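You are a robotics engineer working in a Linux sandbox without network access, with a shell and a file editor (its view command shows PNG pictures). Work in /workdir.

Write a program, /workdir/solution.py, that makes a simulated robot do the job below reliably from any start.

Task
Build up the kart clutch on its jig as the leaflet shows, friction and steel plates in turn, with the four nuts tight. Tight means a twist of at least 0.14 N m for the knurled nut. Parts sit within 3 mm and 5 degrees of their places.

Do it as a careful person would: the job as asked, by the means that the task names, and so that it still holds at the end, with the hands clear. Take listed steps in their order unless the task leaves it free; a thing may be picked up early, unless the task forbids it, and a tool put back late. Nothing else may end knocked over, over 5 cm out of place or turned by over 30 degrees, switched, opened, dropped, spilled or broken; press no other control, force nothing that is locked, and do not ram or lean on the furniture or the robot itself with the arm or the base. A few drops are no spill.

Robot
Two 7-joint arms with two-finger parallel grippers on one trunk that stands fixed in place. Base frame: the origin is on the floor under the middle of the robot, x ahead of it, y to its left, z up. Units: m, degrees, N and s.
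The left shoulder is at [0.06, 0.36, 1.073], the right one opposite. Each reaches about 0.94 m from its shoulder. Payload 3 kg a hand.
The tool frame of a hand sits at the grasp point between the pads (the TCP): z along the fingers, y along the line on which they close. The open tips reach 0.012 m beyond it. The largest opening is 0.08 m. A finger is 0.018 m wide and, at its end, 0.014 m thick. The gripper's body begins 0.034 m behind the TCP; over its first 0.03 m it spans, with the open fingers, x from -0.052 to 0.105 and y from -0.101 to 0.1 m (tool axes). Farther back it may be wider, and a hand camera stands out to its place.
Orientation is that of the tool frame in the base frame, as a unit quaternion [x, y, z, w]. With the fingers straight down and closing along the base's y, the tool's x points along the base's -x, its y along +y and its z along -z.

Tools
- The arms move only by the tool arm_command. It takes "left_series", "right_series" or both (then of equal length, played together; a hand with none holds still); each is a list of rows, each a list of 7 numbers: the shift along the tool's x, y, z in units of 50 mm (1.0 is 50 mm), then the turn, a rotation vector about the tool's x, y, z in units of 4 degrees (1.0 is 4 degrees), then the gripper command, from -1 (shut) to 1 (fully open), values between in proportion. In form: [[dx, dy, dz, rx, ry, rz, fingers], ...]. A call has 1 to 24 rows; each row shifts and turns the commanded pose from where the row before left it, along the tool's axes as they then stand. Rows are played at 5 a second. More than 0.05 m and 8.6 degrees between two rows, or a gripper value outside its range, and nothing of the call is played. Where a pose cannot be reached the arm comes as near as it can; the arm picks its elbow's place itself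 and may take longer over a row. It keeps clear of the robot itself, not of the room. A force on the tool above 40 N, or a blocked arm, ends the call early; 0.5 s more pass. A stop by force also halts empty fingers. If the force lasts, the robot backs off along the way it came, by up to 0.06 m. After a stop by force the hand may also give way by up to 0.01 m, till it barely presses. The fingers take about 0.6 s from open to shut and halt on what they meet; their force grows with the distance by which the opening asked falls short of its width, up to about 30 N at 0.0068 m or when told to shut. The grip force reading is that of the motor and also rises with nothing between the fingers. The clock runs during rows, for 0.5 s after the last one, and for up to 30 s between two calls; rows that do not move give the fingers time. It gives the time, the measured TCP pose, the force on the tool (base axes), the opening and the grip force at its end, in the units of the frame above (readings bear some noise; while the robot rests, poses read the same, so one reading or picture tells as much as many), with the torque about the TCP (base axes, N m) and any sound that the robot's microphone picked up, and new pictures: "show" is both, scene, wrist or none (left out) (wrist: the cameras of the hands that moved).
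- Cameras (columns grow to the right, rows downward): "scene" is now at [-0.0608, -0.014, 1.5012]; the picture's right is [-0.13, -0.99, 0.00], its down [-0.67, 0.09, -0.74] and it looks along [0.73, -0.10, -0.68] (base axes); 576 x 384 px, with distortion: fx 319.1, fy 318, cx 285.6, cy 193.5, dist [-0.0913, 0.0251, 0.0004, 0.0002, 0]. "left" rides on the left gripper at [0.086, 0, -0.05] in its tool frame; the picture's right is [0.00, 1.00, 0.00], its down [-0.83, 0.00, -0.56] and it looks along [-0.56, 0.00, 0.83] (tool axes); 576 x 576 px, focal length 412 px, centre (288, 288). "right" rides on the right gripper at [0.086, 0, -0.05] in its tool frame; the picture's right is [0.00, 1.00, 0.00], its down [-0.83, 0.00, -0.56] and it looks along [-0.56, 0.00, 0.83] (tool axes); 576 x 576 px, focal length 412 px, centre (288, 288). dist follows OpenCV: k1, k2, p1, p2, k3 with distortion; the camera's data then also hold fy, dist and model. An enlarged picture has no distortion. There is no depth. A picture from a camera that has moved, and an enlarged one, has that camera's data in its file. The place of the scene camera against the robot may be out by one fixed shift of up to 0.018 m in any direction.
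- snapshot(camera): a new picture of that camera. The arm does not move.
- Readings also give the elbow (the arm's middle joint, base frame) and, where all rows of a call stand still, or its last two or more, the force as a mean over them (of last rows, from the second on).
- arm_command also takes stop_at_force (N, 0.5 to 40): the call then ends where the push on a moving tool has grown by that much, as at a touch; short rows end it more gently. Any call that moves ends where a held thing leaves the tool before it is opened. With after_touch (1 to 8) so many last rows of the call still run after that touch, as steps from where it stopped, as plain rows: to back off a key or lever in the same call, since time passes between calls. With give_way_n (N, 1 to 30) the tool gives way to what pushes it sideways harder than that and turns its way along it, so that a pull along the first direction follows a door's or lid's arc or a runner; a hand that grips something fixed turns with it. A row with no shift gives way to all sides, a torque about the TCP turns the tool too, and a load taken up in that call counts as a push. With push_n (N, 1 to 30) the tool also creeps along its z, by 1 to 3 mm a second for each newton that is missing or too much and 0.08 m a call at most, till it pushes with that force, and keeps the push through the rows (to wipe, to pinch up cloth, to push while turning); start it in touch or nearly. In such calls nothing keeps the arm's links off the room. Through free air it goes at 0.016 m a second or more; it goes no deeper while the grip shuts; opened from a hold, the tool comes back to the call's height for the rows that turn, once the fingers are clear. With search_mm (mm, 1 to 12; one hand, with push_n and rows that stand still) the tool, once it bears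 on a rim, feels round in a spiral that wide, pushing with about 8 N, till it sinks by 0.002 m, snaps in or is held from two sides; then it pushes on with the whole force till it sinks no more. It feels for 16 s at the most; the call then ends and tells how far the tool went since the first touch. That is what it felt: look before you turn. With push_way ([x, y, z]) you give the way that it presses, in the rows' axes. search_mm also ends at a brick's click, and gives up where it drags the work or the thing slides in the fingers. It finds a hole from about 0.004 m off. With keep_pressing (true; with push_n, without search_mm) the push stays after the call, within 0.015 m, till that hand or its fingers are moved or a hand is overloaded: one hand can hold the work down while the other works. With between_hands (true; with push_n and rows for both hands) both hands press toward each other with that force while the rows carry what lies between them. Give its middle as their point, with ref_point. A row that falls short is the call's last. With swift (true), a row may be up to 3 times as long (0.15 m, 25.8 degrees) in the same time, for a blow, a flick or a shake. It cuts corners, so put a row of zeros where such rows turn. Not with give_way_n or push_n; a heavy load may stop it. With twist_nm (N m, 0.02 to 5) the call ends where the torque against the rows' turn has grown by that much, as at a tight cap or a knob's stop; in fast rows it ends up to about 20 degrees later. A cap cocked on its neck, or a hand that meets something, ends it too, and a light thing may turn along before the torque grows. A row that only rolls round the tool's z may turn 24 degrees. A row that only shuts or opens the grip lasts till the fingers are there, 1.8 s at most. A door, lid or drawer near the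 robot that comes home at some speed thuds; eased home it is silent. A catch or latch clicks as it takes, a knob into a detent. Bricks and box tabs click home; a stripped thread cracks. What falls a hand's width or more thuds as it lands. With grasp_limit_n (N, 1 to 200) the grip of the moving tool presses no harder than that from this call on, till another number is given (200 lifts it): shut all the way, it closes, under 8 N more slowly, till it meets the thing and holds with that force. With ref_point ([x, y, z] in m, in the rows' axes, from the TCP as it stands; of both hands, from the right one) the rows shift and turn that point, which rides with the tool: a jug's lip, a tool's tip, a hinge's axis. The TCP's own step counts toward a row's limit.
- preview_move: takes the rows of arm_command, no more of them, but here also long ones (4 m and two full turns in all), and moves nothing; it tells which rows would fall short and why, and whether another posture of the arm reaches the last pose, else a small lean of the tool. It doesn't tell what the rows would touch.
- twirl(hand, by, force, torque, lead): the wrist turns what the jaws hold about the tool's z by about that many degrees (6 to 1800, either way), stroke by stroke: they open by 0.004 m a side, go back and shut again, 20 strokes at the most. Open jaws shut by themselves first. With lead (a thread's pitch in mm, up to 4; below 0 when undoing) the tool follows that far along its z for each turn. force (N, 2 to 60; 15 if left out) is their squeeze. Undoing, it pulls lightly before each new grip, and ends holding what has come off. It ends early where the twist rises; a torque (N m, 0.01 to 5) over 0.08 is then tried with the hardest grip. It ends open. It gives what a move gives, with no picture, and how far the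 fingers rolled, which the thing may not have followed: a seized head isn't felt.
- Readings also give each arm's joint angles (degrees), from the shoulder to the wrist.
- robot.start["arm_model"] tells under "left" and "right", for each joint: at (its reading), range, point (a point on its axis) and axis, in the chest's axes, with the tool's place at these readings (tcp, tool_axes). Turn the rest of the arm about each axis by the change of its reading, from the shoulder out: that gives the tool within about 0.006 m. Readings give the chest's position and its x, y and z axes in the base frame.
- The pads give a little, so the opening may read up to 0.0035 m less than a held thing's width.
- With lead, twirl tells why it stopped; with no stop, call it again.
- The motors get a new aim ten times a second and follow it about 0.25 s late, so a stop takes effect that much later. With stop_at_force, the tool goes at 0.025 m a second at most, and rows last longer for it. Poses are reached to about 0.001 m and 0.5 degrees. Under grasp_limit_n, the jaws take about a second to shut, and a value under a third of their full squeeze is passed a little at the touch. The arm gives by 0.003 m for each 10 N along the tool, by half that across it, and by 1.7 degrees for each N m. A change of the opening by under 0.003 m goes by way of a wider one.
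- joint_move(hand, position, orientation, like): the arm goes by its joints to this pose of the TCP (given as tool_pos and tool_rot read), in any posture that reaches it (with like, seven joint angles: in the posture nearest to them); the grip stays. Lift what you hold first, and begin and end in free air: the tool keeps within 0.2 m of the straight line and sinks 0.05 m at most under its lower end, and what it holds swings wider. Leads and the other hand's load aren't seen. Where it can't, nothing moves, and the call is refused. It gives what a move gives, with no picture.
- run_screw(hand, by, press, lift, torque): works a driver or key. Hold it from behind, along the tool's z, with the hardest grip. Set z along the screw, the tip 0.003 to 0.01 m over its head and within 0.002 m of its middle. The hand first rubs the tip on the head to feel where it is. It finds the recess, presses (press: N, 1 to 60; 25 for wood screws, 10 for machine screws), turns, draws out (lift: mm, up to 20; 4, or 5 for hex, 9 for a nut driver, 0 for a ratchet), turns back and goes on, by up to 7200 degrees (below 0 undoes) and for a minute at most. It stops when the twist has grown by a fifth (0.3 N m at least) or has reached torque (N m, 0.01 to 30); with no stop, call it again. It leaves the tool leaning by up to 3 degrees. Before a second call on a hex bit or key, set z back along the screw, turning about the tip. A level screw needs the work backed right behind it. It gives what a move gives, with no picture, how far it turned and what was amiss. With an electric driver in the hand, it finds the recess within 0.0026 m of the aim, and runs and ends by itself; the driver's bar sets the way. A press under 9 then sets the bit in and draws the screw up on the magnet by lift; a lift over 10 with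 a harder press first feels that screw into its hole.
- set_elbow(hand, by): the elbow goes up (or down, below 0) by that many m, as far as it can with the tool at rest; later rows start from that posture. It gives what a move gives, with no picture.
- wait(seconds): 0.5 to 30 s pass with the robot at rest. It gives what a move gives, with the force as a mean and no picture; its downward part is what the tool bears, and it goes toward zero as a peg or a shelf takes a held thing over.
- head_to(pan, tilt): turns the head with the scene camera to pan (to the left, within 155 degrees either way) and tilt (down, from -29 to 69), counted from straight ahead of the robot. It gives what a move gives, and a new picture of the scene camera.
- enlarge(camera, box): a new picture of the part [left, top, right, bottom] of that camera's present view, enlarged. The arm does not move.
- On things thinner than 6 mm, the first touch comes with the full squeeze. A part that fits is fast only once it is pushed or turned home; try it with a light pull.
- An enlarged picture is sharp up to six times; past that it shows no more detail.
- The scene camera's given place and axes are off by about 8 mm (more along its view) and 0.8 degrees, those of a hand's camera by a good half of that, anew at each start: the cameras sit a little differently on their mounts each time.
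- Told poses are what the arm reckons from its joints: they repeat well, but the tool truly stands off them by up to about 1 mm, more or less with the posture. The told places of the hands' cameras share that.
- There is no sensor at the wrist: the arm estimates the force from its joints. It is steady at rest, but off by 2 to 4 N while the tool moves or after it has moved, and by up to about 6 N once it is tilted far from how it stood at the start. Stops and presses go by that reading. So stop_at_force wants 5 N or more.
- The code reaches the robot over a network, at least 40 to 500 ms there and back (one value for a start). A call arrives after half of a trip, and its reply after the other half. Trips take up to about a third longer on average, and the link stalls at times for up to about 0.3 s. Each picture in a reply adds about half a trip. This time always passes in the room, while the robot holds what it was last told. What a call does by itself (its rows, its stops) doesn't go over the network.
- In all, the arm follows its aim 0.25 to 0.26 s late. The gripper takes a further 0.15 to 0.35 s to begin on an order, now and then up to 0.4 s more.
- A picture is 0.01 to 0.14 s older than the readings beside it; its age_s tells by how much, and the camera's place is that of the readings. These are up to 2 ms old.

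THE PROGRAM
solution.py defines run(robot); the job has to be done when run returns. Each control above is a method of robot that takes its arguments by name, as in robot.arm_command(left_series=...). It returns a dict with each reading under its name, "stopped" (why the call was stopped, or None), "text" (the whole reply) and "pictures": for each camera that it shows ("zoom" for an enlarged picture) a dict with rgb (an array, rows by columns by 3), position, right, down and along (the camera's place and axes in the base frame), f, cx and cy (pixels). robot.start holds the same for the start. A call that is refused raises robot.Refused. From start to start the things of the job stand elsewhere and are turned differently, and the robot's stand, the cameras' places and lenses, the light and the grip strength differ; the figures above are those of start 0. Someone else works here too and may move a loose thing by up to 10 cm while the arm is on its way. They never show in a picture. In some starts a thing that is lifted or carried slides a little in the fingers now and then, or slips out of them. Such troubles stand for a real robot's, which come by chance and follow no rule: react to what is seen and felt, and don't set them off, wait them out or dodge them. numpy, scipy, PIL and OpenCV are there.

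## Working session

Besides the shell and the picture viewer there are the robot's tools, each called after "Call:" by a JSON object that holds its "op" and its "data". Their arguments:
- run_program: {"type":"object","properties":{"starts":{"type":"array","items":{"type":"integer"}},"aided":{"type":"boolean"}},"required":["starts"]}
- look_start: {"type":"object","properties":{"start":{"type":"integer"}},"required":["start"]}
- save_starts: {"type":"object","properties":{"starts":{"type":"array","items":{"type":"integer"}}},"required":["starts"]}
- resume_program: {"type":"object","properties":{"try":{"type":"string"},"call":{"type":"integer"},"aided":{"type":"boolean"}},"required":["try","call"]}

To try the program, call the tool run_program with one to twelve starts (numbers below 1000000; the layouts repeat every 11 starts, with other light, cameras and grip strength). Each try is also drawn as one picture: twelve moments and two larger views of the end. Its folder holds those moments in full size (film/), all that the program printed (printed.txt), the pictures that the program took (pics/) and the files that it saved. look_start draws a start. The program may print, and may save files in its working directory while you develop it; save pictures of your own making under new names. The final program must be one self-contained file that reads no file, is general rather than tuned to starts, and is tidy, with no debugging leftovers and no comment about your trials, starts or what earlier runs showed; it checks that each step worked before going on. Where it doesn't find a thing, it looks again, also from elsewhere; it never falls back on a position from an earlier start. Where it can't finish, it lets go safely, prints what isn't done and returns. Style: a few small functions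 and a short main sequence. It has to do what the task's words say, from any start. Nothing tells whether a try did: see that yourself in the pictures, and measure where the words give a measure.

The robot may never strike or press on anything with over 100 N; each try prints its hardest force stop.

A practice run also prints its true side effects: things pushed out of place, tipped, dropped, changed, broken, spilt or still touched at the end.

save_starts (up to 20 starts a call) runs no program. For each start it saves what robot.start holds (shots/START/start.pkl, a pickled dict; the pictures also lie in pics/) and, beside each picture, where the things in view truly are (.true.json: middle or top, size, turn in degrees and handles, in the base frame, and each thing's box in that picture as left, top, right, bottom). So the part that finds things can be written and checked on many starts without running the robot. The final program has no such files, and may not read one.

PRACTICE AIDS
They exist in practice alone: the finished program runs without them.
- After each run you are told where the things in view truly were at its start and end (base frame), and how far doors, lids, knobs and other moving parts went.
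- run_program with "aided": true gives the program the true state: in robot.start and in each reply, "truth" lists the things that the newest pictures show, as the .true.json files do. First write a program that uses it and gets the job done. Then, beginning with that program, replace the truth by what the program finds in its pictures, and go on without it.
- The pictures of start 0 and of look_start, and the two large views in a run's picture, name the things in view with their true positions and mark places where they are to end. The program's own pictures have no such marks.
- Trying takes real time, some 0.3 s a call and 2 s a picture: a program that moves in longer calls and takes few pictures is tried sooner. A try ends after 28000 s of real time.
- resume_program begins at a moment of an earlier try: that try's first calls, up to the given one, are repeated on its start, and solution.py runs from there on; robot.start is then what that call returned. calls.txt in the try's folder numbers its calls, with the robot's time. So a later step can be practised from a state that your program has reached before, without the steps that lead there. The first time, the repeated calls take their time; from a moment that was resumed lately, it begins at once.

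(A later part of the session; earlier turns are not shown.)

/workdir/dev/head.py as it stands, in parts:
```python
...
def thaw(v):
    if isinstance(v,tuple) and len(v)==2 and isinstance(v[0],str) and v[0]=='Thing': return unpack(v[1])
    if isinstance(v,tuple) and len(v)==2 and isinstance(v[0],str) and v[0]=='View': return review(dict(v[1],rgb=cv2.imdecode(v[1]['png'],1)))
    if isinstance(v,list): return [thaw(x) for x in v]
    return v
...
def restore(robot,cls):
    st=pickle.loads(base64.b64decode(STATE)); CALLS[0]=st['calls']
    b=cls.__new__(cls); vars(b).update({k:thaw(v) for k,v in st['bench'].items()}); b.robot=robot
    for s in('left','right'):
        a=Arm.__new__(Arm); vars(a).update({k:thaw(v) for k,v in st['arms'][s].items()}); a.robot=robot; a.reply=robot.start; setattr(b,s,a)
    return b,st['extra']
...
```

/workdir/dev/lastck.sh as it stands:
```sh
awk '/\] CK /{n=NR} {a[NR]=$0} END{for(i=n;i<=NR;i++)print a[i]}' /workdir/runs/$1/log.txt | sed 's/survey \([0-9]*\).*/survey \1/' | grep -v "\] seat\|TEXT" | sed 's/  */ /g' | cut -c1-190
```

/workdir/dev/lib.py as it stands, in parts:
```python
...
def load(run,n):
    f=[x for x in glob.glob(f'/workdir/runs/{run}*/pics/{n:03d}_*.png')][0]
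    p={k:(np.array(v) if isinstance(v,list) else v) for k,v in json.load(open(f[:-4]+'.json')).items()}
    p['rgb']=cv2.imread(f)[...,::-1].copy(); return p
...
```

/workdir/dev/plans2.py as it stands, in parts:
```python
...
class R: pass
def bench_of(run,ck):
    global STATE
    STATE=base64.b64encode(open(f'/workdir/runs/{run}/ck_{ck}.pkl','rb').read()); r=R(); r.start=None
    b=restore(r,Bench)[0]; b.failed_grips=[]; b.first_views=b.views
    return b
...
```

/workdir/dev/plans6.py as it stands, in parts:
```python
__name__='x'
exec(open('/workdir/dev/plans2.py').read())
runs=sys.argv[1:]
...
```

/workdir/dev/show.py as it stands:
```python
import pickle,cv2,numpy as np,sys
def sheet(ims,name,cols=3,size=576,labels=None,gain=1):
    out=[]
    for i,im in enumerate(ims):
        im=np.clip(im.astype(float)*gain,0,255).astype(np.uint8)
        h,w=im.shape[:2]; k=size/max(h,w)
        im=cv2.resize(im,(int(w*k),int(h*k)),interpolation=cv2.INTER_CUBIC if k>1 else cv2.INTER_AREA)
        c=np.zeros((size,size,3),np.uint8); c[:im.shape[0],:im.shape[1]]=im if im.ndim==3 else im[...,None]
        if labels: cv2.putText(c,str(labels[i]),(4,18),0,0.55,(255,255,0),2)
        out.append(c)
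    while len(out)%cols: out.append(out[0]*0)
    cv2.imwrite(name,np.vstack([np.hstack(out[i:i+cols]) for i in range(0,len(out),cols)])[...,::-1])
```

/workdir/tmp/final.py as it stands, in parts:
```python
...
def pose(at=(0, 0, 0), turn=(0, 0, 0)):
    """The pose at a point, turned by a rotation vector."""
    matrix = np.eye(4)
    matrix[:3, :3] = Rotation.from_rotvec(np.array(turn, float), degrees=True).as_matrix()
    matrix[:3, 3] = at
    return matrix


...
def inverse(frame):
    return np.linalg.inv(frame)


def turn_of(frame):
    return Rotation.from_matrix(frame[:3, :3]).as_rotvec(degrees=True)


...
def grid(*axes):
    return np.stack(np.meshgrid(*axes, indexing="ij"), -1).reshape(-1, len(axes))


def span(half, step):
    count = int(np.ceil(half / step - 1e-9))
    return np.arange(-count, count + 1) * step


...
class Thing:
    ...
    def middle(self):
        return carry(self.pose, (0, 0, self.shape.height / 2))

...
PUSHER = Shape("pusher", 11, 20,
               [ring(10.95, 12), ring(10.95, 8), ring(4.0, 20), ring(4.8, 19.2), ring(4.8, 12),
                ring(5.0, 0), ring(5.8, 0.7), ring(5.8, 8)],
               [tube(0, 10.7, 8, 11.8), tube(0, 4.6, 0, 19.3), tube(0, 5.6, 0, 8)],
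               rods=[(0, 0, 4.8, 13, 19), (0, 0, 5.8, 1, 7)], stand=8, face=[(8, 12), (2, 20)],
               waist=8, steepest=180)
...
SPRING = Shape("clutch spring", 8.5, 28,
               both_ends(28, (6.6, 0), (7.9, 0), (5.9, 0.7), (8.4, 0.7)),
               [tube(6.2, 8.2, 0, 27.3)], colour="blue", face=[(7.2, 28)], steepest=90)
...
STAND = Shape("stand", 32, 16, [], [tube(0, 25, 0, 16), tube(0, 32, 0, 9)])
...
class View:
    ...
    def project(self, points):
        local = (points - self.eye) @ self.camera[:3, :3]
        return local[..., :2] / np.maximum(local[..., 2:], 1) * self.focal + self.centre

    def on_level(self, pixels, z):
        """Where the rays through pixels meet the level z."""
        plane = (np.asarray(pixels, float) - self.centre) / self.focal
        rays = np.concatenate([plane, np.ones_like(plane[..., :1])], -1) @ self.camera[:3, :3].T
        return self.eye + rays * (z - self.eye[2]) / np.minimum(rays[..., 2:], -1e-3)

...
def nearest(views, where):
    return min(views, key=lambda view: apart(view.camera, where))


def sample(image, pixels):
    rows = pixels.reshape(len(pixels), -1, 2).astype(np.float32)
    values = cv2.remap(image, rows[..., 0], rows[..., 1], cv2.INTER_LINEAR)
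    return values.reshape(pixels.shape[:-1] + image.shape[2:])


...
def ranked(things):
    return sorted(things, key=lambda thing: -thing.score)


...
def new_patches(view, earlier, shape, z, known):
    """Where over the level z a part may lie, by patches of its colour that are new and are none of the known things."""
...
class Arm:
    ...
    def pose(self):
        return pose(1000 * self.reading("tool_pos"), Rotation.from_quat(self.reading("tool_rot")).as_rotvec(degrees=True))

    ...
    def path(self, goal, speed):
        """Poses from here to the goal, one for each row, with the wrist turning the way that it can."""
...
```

```bash
cd /workdir; for s in 54 55; do echo "=== $s"; bash dev/lastck.sh 032_start$s | grep -v " none " ; done
```

```text
=== 54
[360 792s w1370] CK 10
[360 792s w1371] PICK release bearing right lean 4 merit 14.56 yaws -15 0 tilt 0.0 24.8
[364 798s w1377] hover release bearing [ 695.33 -181.97 739.46] yaw -0.0 tilt 0.0 q 0.88 [-0.28 0.39 0. ] T[696, -182, 740, 748] y-92.0 t0
[366 802s w1380] SETBACK the fingers met something beside the release bearing
[384 848s w1448] examined release bearing [ 695.64 -182.6 739.54] yaw -0.0 tilt 0.0 q 0.83 [-0.58 0.44 -0.26] T[696, -182, 740, 748] y-92.0 t0 2 1
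[384 848s w1448] survey 20
[384 848s w1449] PICK release bearing right lean 4 merit 6.47 yaws -15 0 tilt 0.0 24.8
[387 856s w1456] hover release bearing [ 695.39 -181.97 739.54] yaw -0.0 tilt 0.0 q 0.88 [-0.25 0.63 0. ] T[696, -182, 740, 748] y-92.0 t0
[389 859s w1460] SETBACK the fingers met something beside the release bearing
[407 905s w1545] examined release bearing [ 695.54 -182.58 739.54] yaw -0.0 tilt 0.0 q 0.83 [-0.4 0.64 -0.26] T[696, -182, 740, 748] y-92.0 t0 2 1
[407 905s w1545] survey 20
[407 905s w1546] PICK release bearing right lean 4 merit -1.53 yaws -15 0 tilt 0.0 24.8
[410 912s w1553] hover release bearing [ 695.34 -182.32 739.54] yaw -0.0 tilt 0.0 q 0.88 [-0.2 0.26 0. ] T[696, -182, 740, 748] y-92.0 t0
[412 915s w1556] SETBACK the fingers met something beside the release bearing
[430 960s w1613] examined release bearing [ 695.53 -182.81 739.7 ] yaw 0.0 tilt 0.0 q 0.83 [-0.4 0.42 -0.1 ] T[696, -182, 740, 748] y-92.0 t0 2 1
[430 960s w1613] survey 20
[430 960s w1614] PICK release bearing right lean 4 merit -9.63 yaws -45 0 tilt 0.0 24.8
[433 967s w1621] hover release bearing [ 695.73 -182.03 739.7 ] yaw 0.0 tilt 0.0 q 0.77 [0.2 0.78 0. ] T[696, -182, 740, 748] y-92.0 t0
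[435 971s w1625] SETBACK the fingers met something beside the release bearing
[453 1016s w1687] examined release bearing [ 695.29 -182.84 739.99] yaw 0.0 tilt 0.0 q 0.84 [-0.47 0.51 0.19] T[696, -182, 740, 748] y-92.0 t0 2 1
[453 1016s w1687] survey 20
=== 55
[744 1467s w2203] CK 15
[744 1467s w2204] PICK clutch spring right lean 29.52 merit 23.23 yaws -172 0 tilt 69.52 16.0
[748 1477s w2212] hover clutch spring [ 625.86 -185.56 749. ] yaw 2.3 tilt 69.5 q 0.55 [-2.55 -0.65 -0. ] T[614, -189, 749, 770] y-85.0 t90
[751 1483s w2215] shut 19.8 34.2 [-0.15 0.08 0.03] [ 0. 1.4 -1. ]
[752 1484s w2216] SETBACK the fingers missed the clutch spring
[771 1529s w2264] examined clutch spring [ 775.85 -229.81 725.15] yaw -0.1 tilt 4.4 q 0.35 [ 11.97 9.6 -15.19] T[816, -151, 806, 834] y-140.0 t0 2 1
[779 1542s w2278] examined clutch spring [ 777.55 -132.55 749.38] yaw -0.0 tilt 3.6 q 0.27 [ 13.49 -21.52 9.06] T[816, -151, 806, 834] y-140.0 t0 2 1
[807 1588s w2333] examined clutch spring [ 631.02 -182.08 748.86] yaw -5.1 tilt 67.1 q 0.60 [-1.26 -0.03 2.02] T[617, -186, 749, 770] y-77.0 t90 2 4
[807 1588s w2333] survey 19
[807 1588s w2333] PICK clutch spring right lean 27.06 merit 15.2 yaws -168 0 tilt 67.06 16.0
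[810 1600s w2343] hover clutch spring [ 629.3 -183.05 748.86] yaw -5.1 tilt 67.1 q 0.55 [-1.71 -0.97 -0. ] T[617, -186, 749, 770] y-77.0 t90
[813 1606s w2347] shut 19.9 34.7 [-0.03 -0.25 0.7 ] [ 0.1 0.3 -1.2]
[814 1607s w2348] SETBACK the fingers missed the clutch spring
[841 1664s w2413] examined clutch spring [ 776.48 -229.56 724.8 ] yaw -0.0 tilt 3.8 q 0.36 [ 13.43 9.34 -15.53] T[855, -190, 806, 834] y-69.0 t0 2 2
[853 1684s w2435] examined clutch spring [ 776.14 -228.51 724.17] yaw 0.0 tilt 4.0 q 0.37 [ 23.25 18.44 -16.16] T[816, -151, 806, 834] y-140.0 t0 2 1
[869 1710s w2467] examined clutch spring [ 631.29 -182.78 747.92] yaw -5.1 tilt 66.7 q 0.57 [-1.18 0.64 1.15] T[617, -187, 747, 771] y-78.0 t90 2 2
[869 1710s w2467] survey 19
[869 1710s w2467] PICK clutch spring right lean 26.74 merit 7.2 yaws -168 0 tilt 66.74 16.0
[872 1722s w2476] hover clutch spring [ 629.47 -183.8 747.92] yaw -5.1 tilt 66.7 q 0.58 [-1.81 -1.01 -0. ] T[617, -187, 747, 771] y-78.0 t90
[875 1727s w2480] shut 20.0 35.3 [ 0.07 -0.22 -0.03] [-1.3 0. -0.5]
[876 1729s w2481] SETBACK the fingers missed the clutch spring
[899 1780s w2537] examined clutch spring [ 776.31 -228.7 723.98] yaw 0.0 tilt 3.2 q 0.35 [ 12.62 10.15 -16.34] T[816, -151, 806, 834] y-140.0 t0 2 1
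[923 1820s w2579] examined clutch spring [ 892.79 -229.27 725.56] yaw -0.0 tilt 4.8 q 0.41 [ 17.34 9.04 -14.79] T[855, -190, 806, 834] y-69.0 t0 2 1
[931 1833s w2599] examined clutch spring [ 631.84 -184.25 748.29] yaw -5.0 tilt 66.6 q 0.57 [-1.2 1.18 1.54] T[618, -188, 747, 771] y-78.0 t90 2 4
[931 1833s w2599] survey 19
[931 1833s w2599] PICK clutch spring right lean 26.64 merit -0.8 yaws -168 0 tilt 66.64 16.0
[934 1846s w2608] hover clutch spring [ 629.66 -184.9 748.29] yaw -5.0 tilt 66.6 q 0.59 [-2.18 -0.65 0. ] T[618, -188, 747, 771] y-78.0 t90
[937 1851s w2613] shut 19.9 34.9 [ 0.06 -0.76 0.28] [-0.6 1. -1.3]
[938 1853s w2614] SETBACK the fingers missed the clutch spring
[981 1938s w2709] examined clutch spring [ 777.76 -227.75 725.54] yaw 0.0 tilt 3.6 q 0.33 [ 23.52 17.8 -14.79] T[816, -151, 806, 834] y-140.0 t0 2 1
[993 1958s w2734] examined clutch spring [ 632.02 -184.01 748.6 ] yaw -4.8 tilt 67.0 q 0.57 [-0.71 0.41 1.77] T[618, -188, 749, 770] y-77.0 t90 2 3
[993 1958s w2734] survey 19
```

```bash
cd /workdir; python3 - <<'E'
import cv2,glob,sys
sys.path.insert(0,'dev')
from show import sheet
ims=[]
for r,c in [(48,422),(49,157),(49,179),(52,637),(52,690),(54,364),(54,384),(55,748),(55,807)]:
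    for f in sorted(glob.glob(f'runs/032_start{r}/k{c:04d}_*.jpg'))[:2 if c in(422,157,807) else 1]:
        im=cv2.imread(f)[...,::-1].copy(); cv2.putText(im,f'{r}:{c}',(10,40),0,1.3,(255,255,0),3); ims.append(im)
sheet(ims,'/workdir/tmp/a.png',4,480)
E
```

```text
(no output)
```

View /workdir/tmp/a.png

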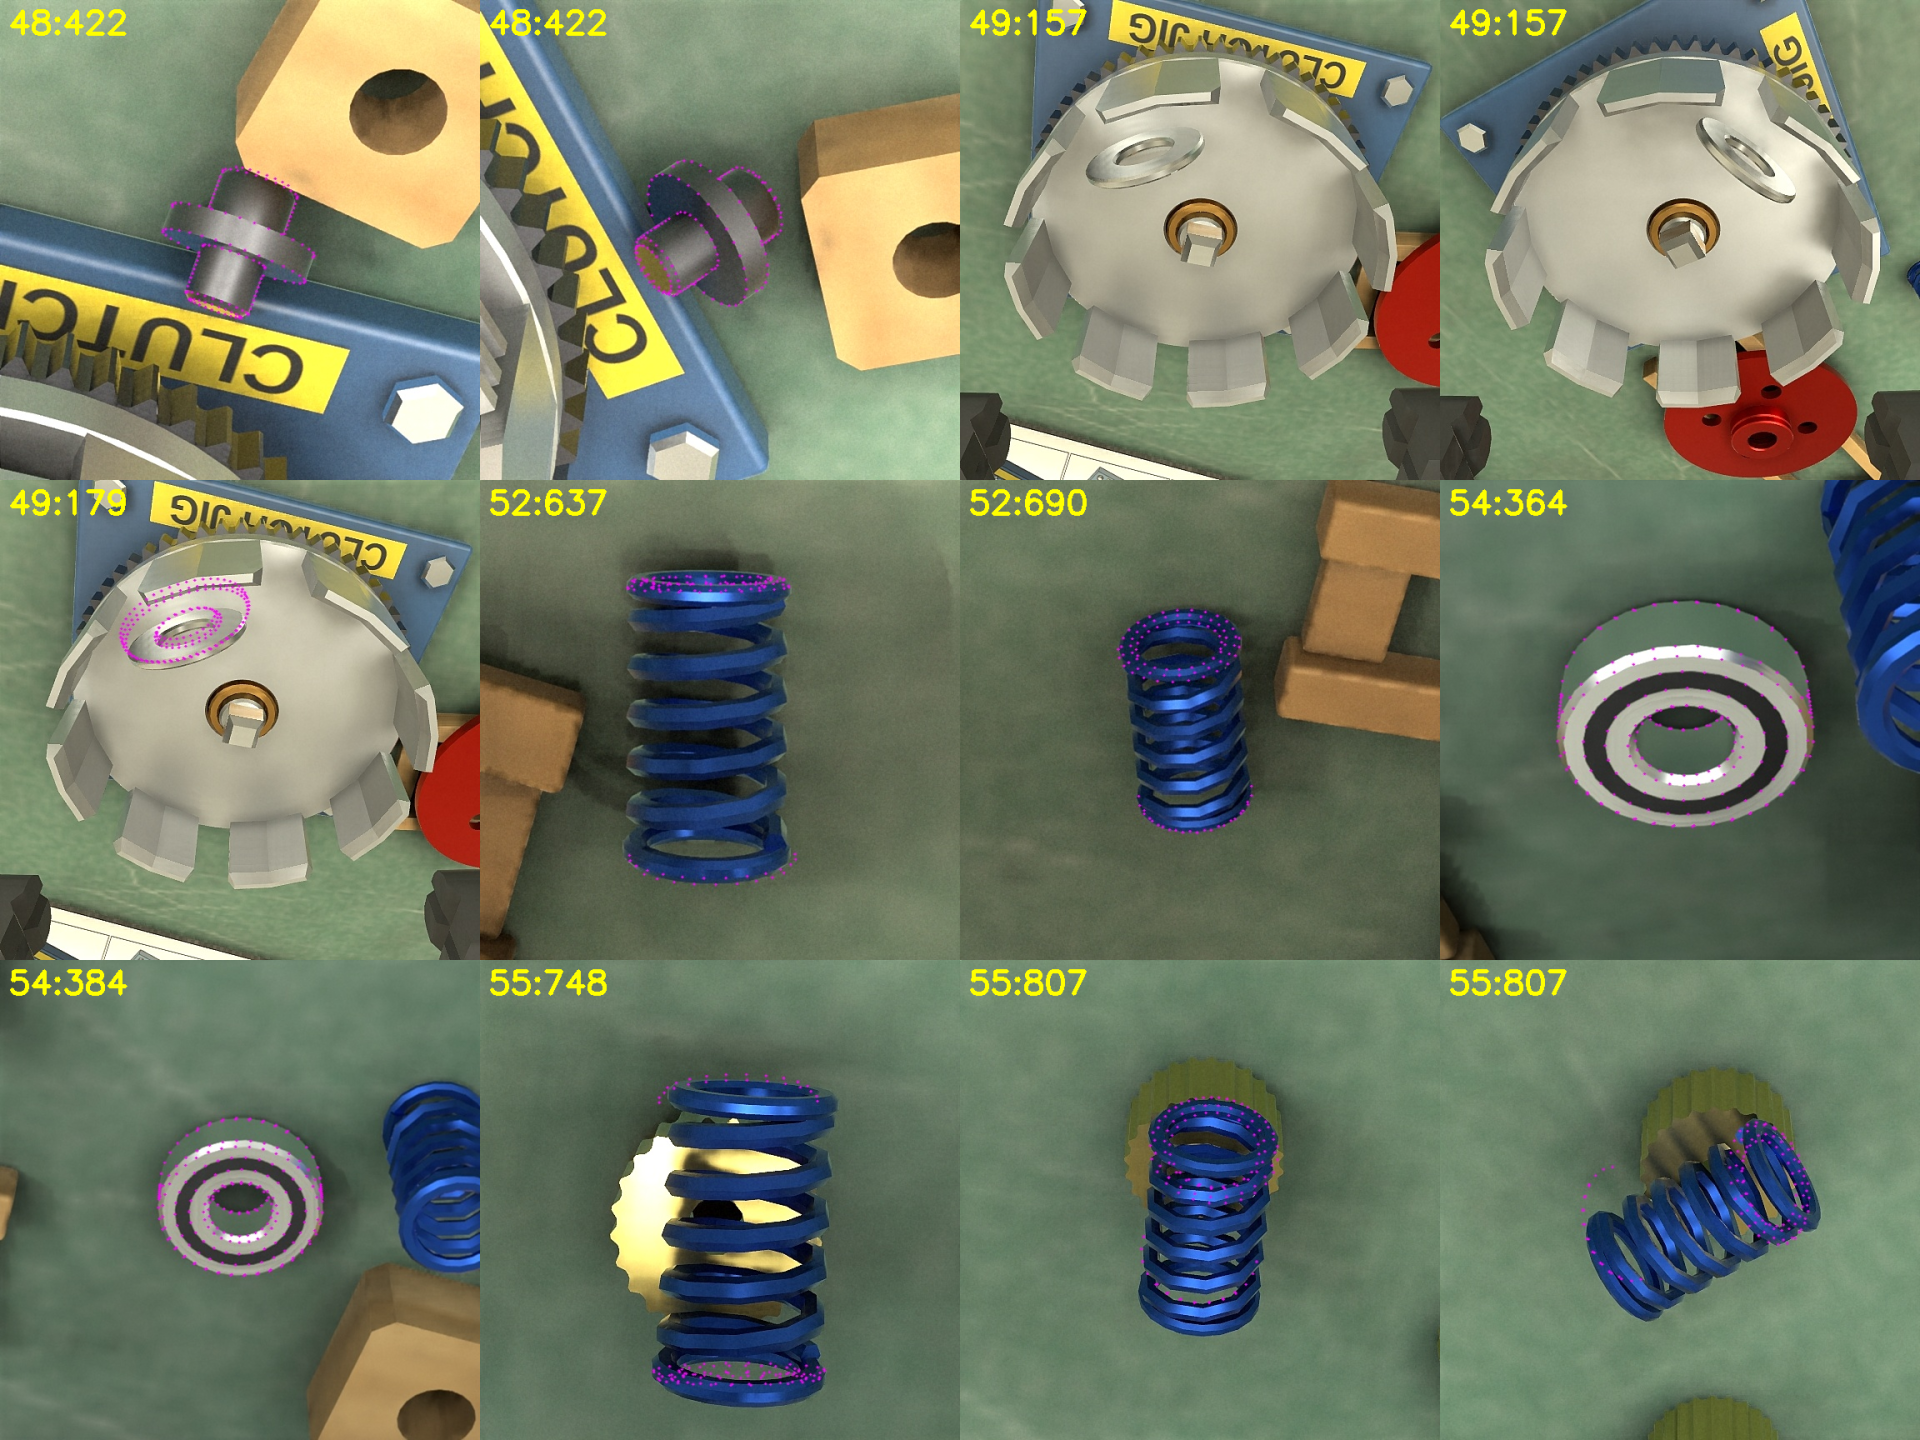

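```bash
cd /workdir; ls shots | head -30 | tr '\n' ' '; python3 - <<'E'
import json,glob
for d in sorted(glob.glob('shots/*'))[:22]:
    seen={}
    for f in glob.glob(d+'/pics/*.true.json'):
        t=json.load(open(f)); t=t['things'] if isinstance(t,dict) else t
        for x in t:
            if x['name'] in('thrust washer','pusher') or ('rest' in x['name'] and 'plate' not in x['name']) or 'stand' in x['name'] or 'block' in x['name']: seen[x['name']]=x
    print(d,[(k,[round(v*1000) for v in x['centre']],[round(v*1000) for v in x.get('size',[])],x['yaw']) for k,x in sorted(seen.items())])
print({x['name'] for f in glob.glob('shots/*/pics/*.true.json') for x in (lambda t:t['things'] if isinstance(t,dict) else t)(json.load(open(f)))})
E
```

```text
0 1 10 2 3 4 5 6 7 8 9 shots/0 [('pusher', [724, -129, 758], [22, 22, 20], -91.0), ('thrust washer', [723, -243, 750], [36, 36, 3], -93.0)]
shots/1 [('pusher', [723, -135, 758], [22, 22, 20], -90.0), ('thrust washer', [732, -291, 750], [36, 36, 3], -90.0)]
shots/10 [('pusher', [721, -140, 758], [22, 22, 20], -93.0), ('thrust washer', [720, -240, 750], [36, 36, 3], -90.0)]
shots/2 [('pusher', [713, -122, 758], [22, 22, 20], -90.0), ('thrust washer', [720, -240, 750], [36, 36, 3], -90.0)]
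shots/3 [('pusher', [718, -107, 758], [22, 22, 20], -86.0), ('thrust washer', [723, -244, 750], [36, 36, 3], -79.0)]
shots/4 [('pusher', [735, -133, 758], [22, 22, 20], -86.0), ('thrust washer', [720, -240, 750], [36, 36, 3], -90.0)]
shots/5 [('pusher', [716, -120, 758], [22, 22, 20], -76.0), ('thrust washer', [727, -249, 750], [36, 36, 3], -98.0)]
shots/6 [('pusher', [725, -129, 758], [22, 22, 20], -87.0), ('thrust washer', [735, -310, 750], [36, 36, 3], -95.0)]
shots/7 [('pusher', [724, -141, 758], [22, 22, 20], -94.0), ('thrust washer', [720, -292, 750], [36, 36, 3], -113.0)]
shots/8 [('pusher', [735, -135, 758], [22, 22, 20], -85.0), ('thrust washer', [718, -250, 750], [36, 36, 3], -95.0)]
shots/9 [('pusher', [725, -142, 758], [22, 22, 20], -90.0), ('thrust washer', [724, -259, 750], [36, 36, 3], -87.0)]
{'pusher', 'steel plate', 'friction plate', 'thrust washer', 'release bearing', 'bronze sleeve', 'pressure plate', 'clutch basket', 'clutch spring', 'clutch hub'}
```

```bash
cd /workdir; cat > dev/stands.py <<'E'
__name__='x'
exec(open('/workdir/dev/plans2.py').read())
def bench_of(run,ck):
    global STATE
    STATE=base64.b64encode(open(f'/workdir/runs/{run}/ck_{ck}.pkl','rb').read()); r=R(); r.start=None
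    return restore(r,Bench)[0]
def ortho(view,at,z,half=45,step=0.25):
    g=grid(span(half,step),span(half,step),[0])+(at[0],at[1],z); n=len(span(half,step))
    return sample(view.rgb,view.project(g).reshape(n,n,2))[::-1,::-1]
if sys.argv[0].endswith('stands.py'):
  ims=[]
  for s in (47,48,50,52,54,56):
    b=bench_of(f'032_start{s}',0)
    for st in b.stands:
        if st.shape is STAND:
            v=nearest(b.first_views[3:],st.pose); ims.append(np.clip(ortho(v,st.pose[:3,3],b.z+12)*1.4,0,255).astype(np.uint8))
  sheet(ims,'/workdir/tmp/a.png',6,300)
E
python3 dev/stands.py
```

```text
(no output)
```

View /workdir/tmp/a.png

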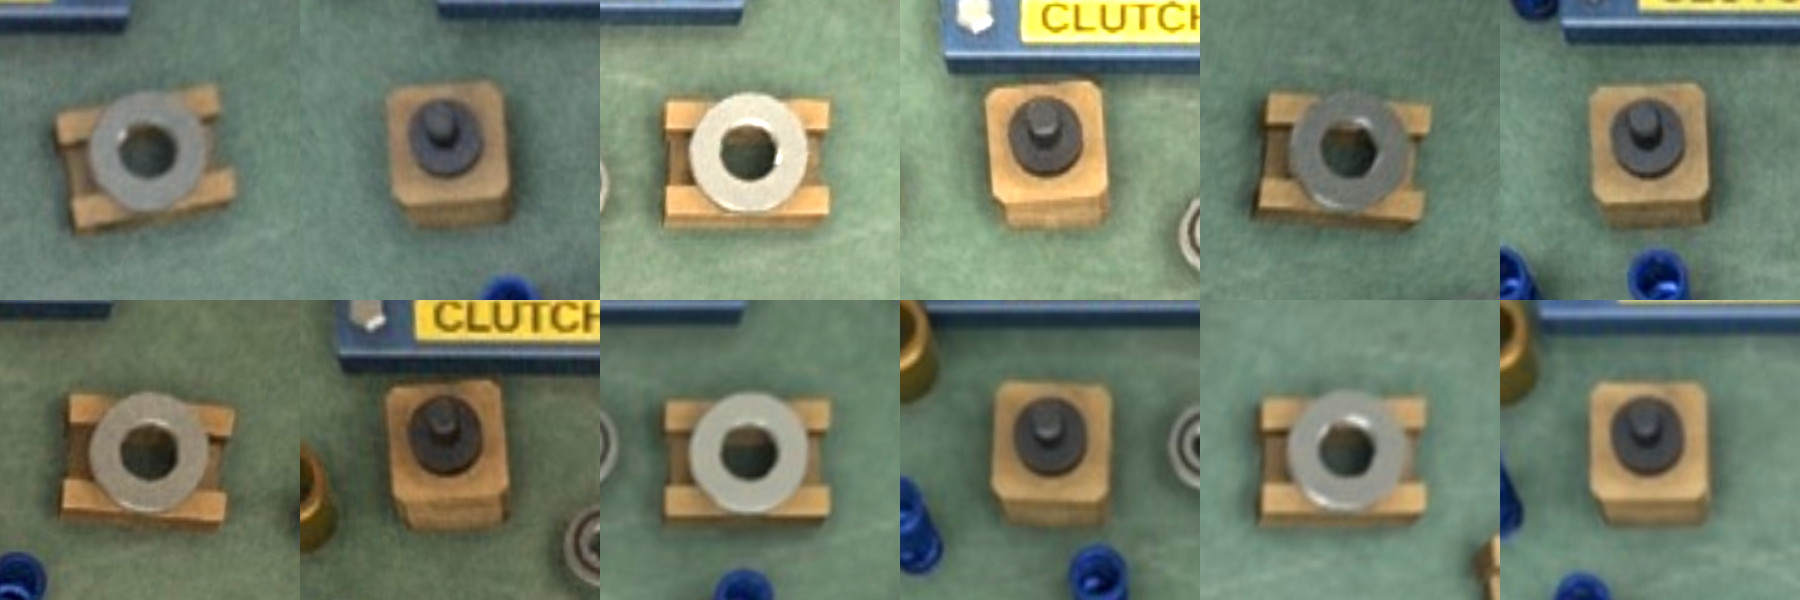

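```bash
cd /workdir; ls runs/032_start52/s0* runs/032_start48/s0* runs/032_start55/s0* | tr '\n' ' '; cat > dev/patch2.py <<'E'
exec(open('/workdir/dev/stands.py').read().split("if sys.argv")[0])
ims=[]
for run,ck,shape in [('032_start52',15,SPRING),('032_start48',9,PUSHER)]:
    b=bench_of(run,ck); d=pickle.load(open(sorted(glob.glob(f'/workdir/runs/{run}/s0*.pkl'))[-1],'rb')); v=thaw(d['views'][1]); e=nearest(b.first_views,v.camera)
    print(v.told[:3,3]-e.told[:3,3],turn_of(v.told@inverse(e.told)))
    pixels = e.project(v.on_level(np.dstack(np.indices(v.rgb.shape[:2])[::-1]), b.z+12)); w=sample(e.rgb,pixels)
    ims+=[v.rgb,w,np.clip(np.abs(v.rgb.astype(int)-w)*3,0,255).astype(np.uint8)]
    print([(t.middle[:2].round(),round(t.score,2)) for t in ranked(new_patches(v,e,shape,b.z+12,b.built+[t for t in b.loose if t.shape is not shape]))[:10]])
sheet(ims,'/workdir/tmp/a.png',3,576)
E
python3 dev/patch2.py
```

```text
runs/032_start48/s0203_58.pkl runs/032_start48/s0349_49.pkl runs/032_start48/s0398_48.pkl runs/032_start48/s0440_47.pkl runs/032_start48/s0486_48.pkl runs/032_start52/s0122_85.pkl runs/032_start52/s0269_49.pkl runs/032_start52/s0346_46.pkl runs/032_start52/s0394_42.pkl runs/032_start52/s0583_19.pkl runs/032_start52/s0654_16.pkl runs/032_start52/s0710_16.pkl runs/032_start52/s0764_15.pkl runs/032_start52/s0816_15.pkl runs/032_start55/s0081_97.pkl runs/032_start55/s0163_89.pkl runs/032_start55/s0256_64.pkl runs/032_start55/s0410_51.pkl runs/032_start55/s0453_39.pkl runs/032_start55/s0535_26.pkl runs/032_start55/s0616_24.pkl runs/032_start55/s0677_24.pkl runs/032_start55/s0767_25.pkl runs/032_start55/s0829_23.pkl runs/032_start55/s0891_24.pkl runs/032_start55/s0953_24.pkl [ 2.9  0.5 -1.9] [-0.11 -0.15 -0.34]
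[(array([ 732., -286.]), np.float64(0.89))]
[ 0.4  0.9 -1.6] [-0.21 -0.3  -0.21]
[(array([ 754., -147.]), np.float64(0.73)), (array([1157., -470.]), np.float64(0.39)), (array([943.,  18.]), np.float64(0.16))]
```

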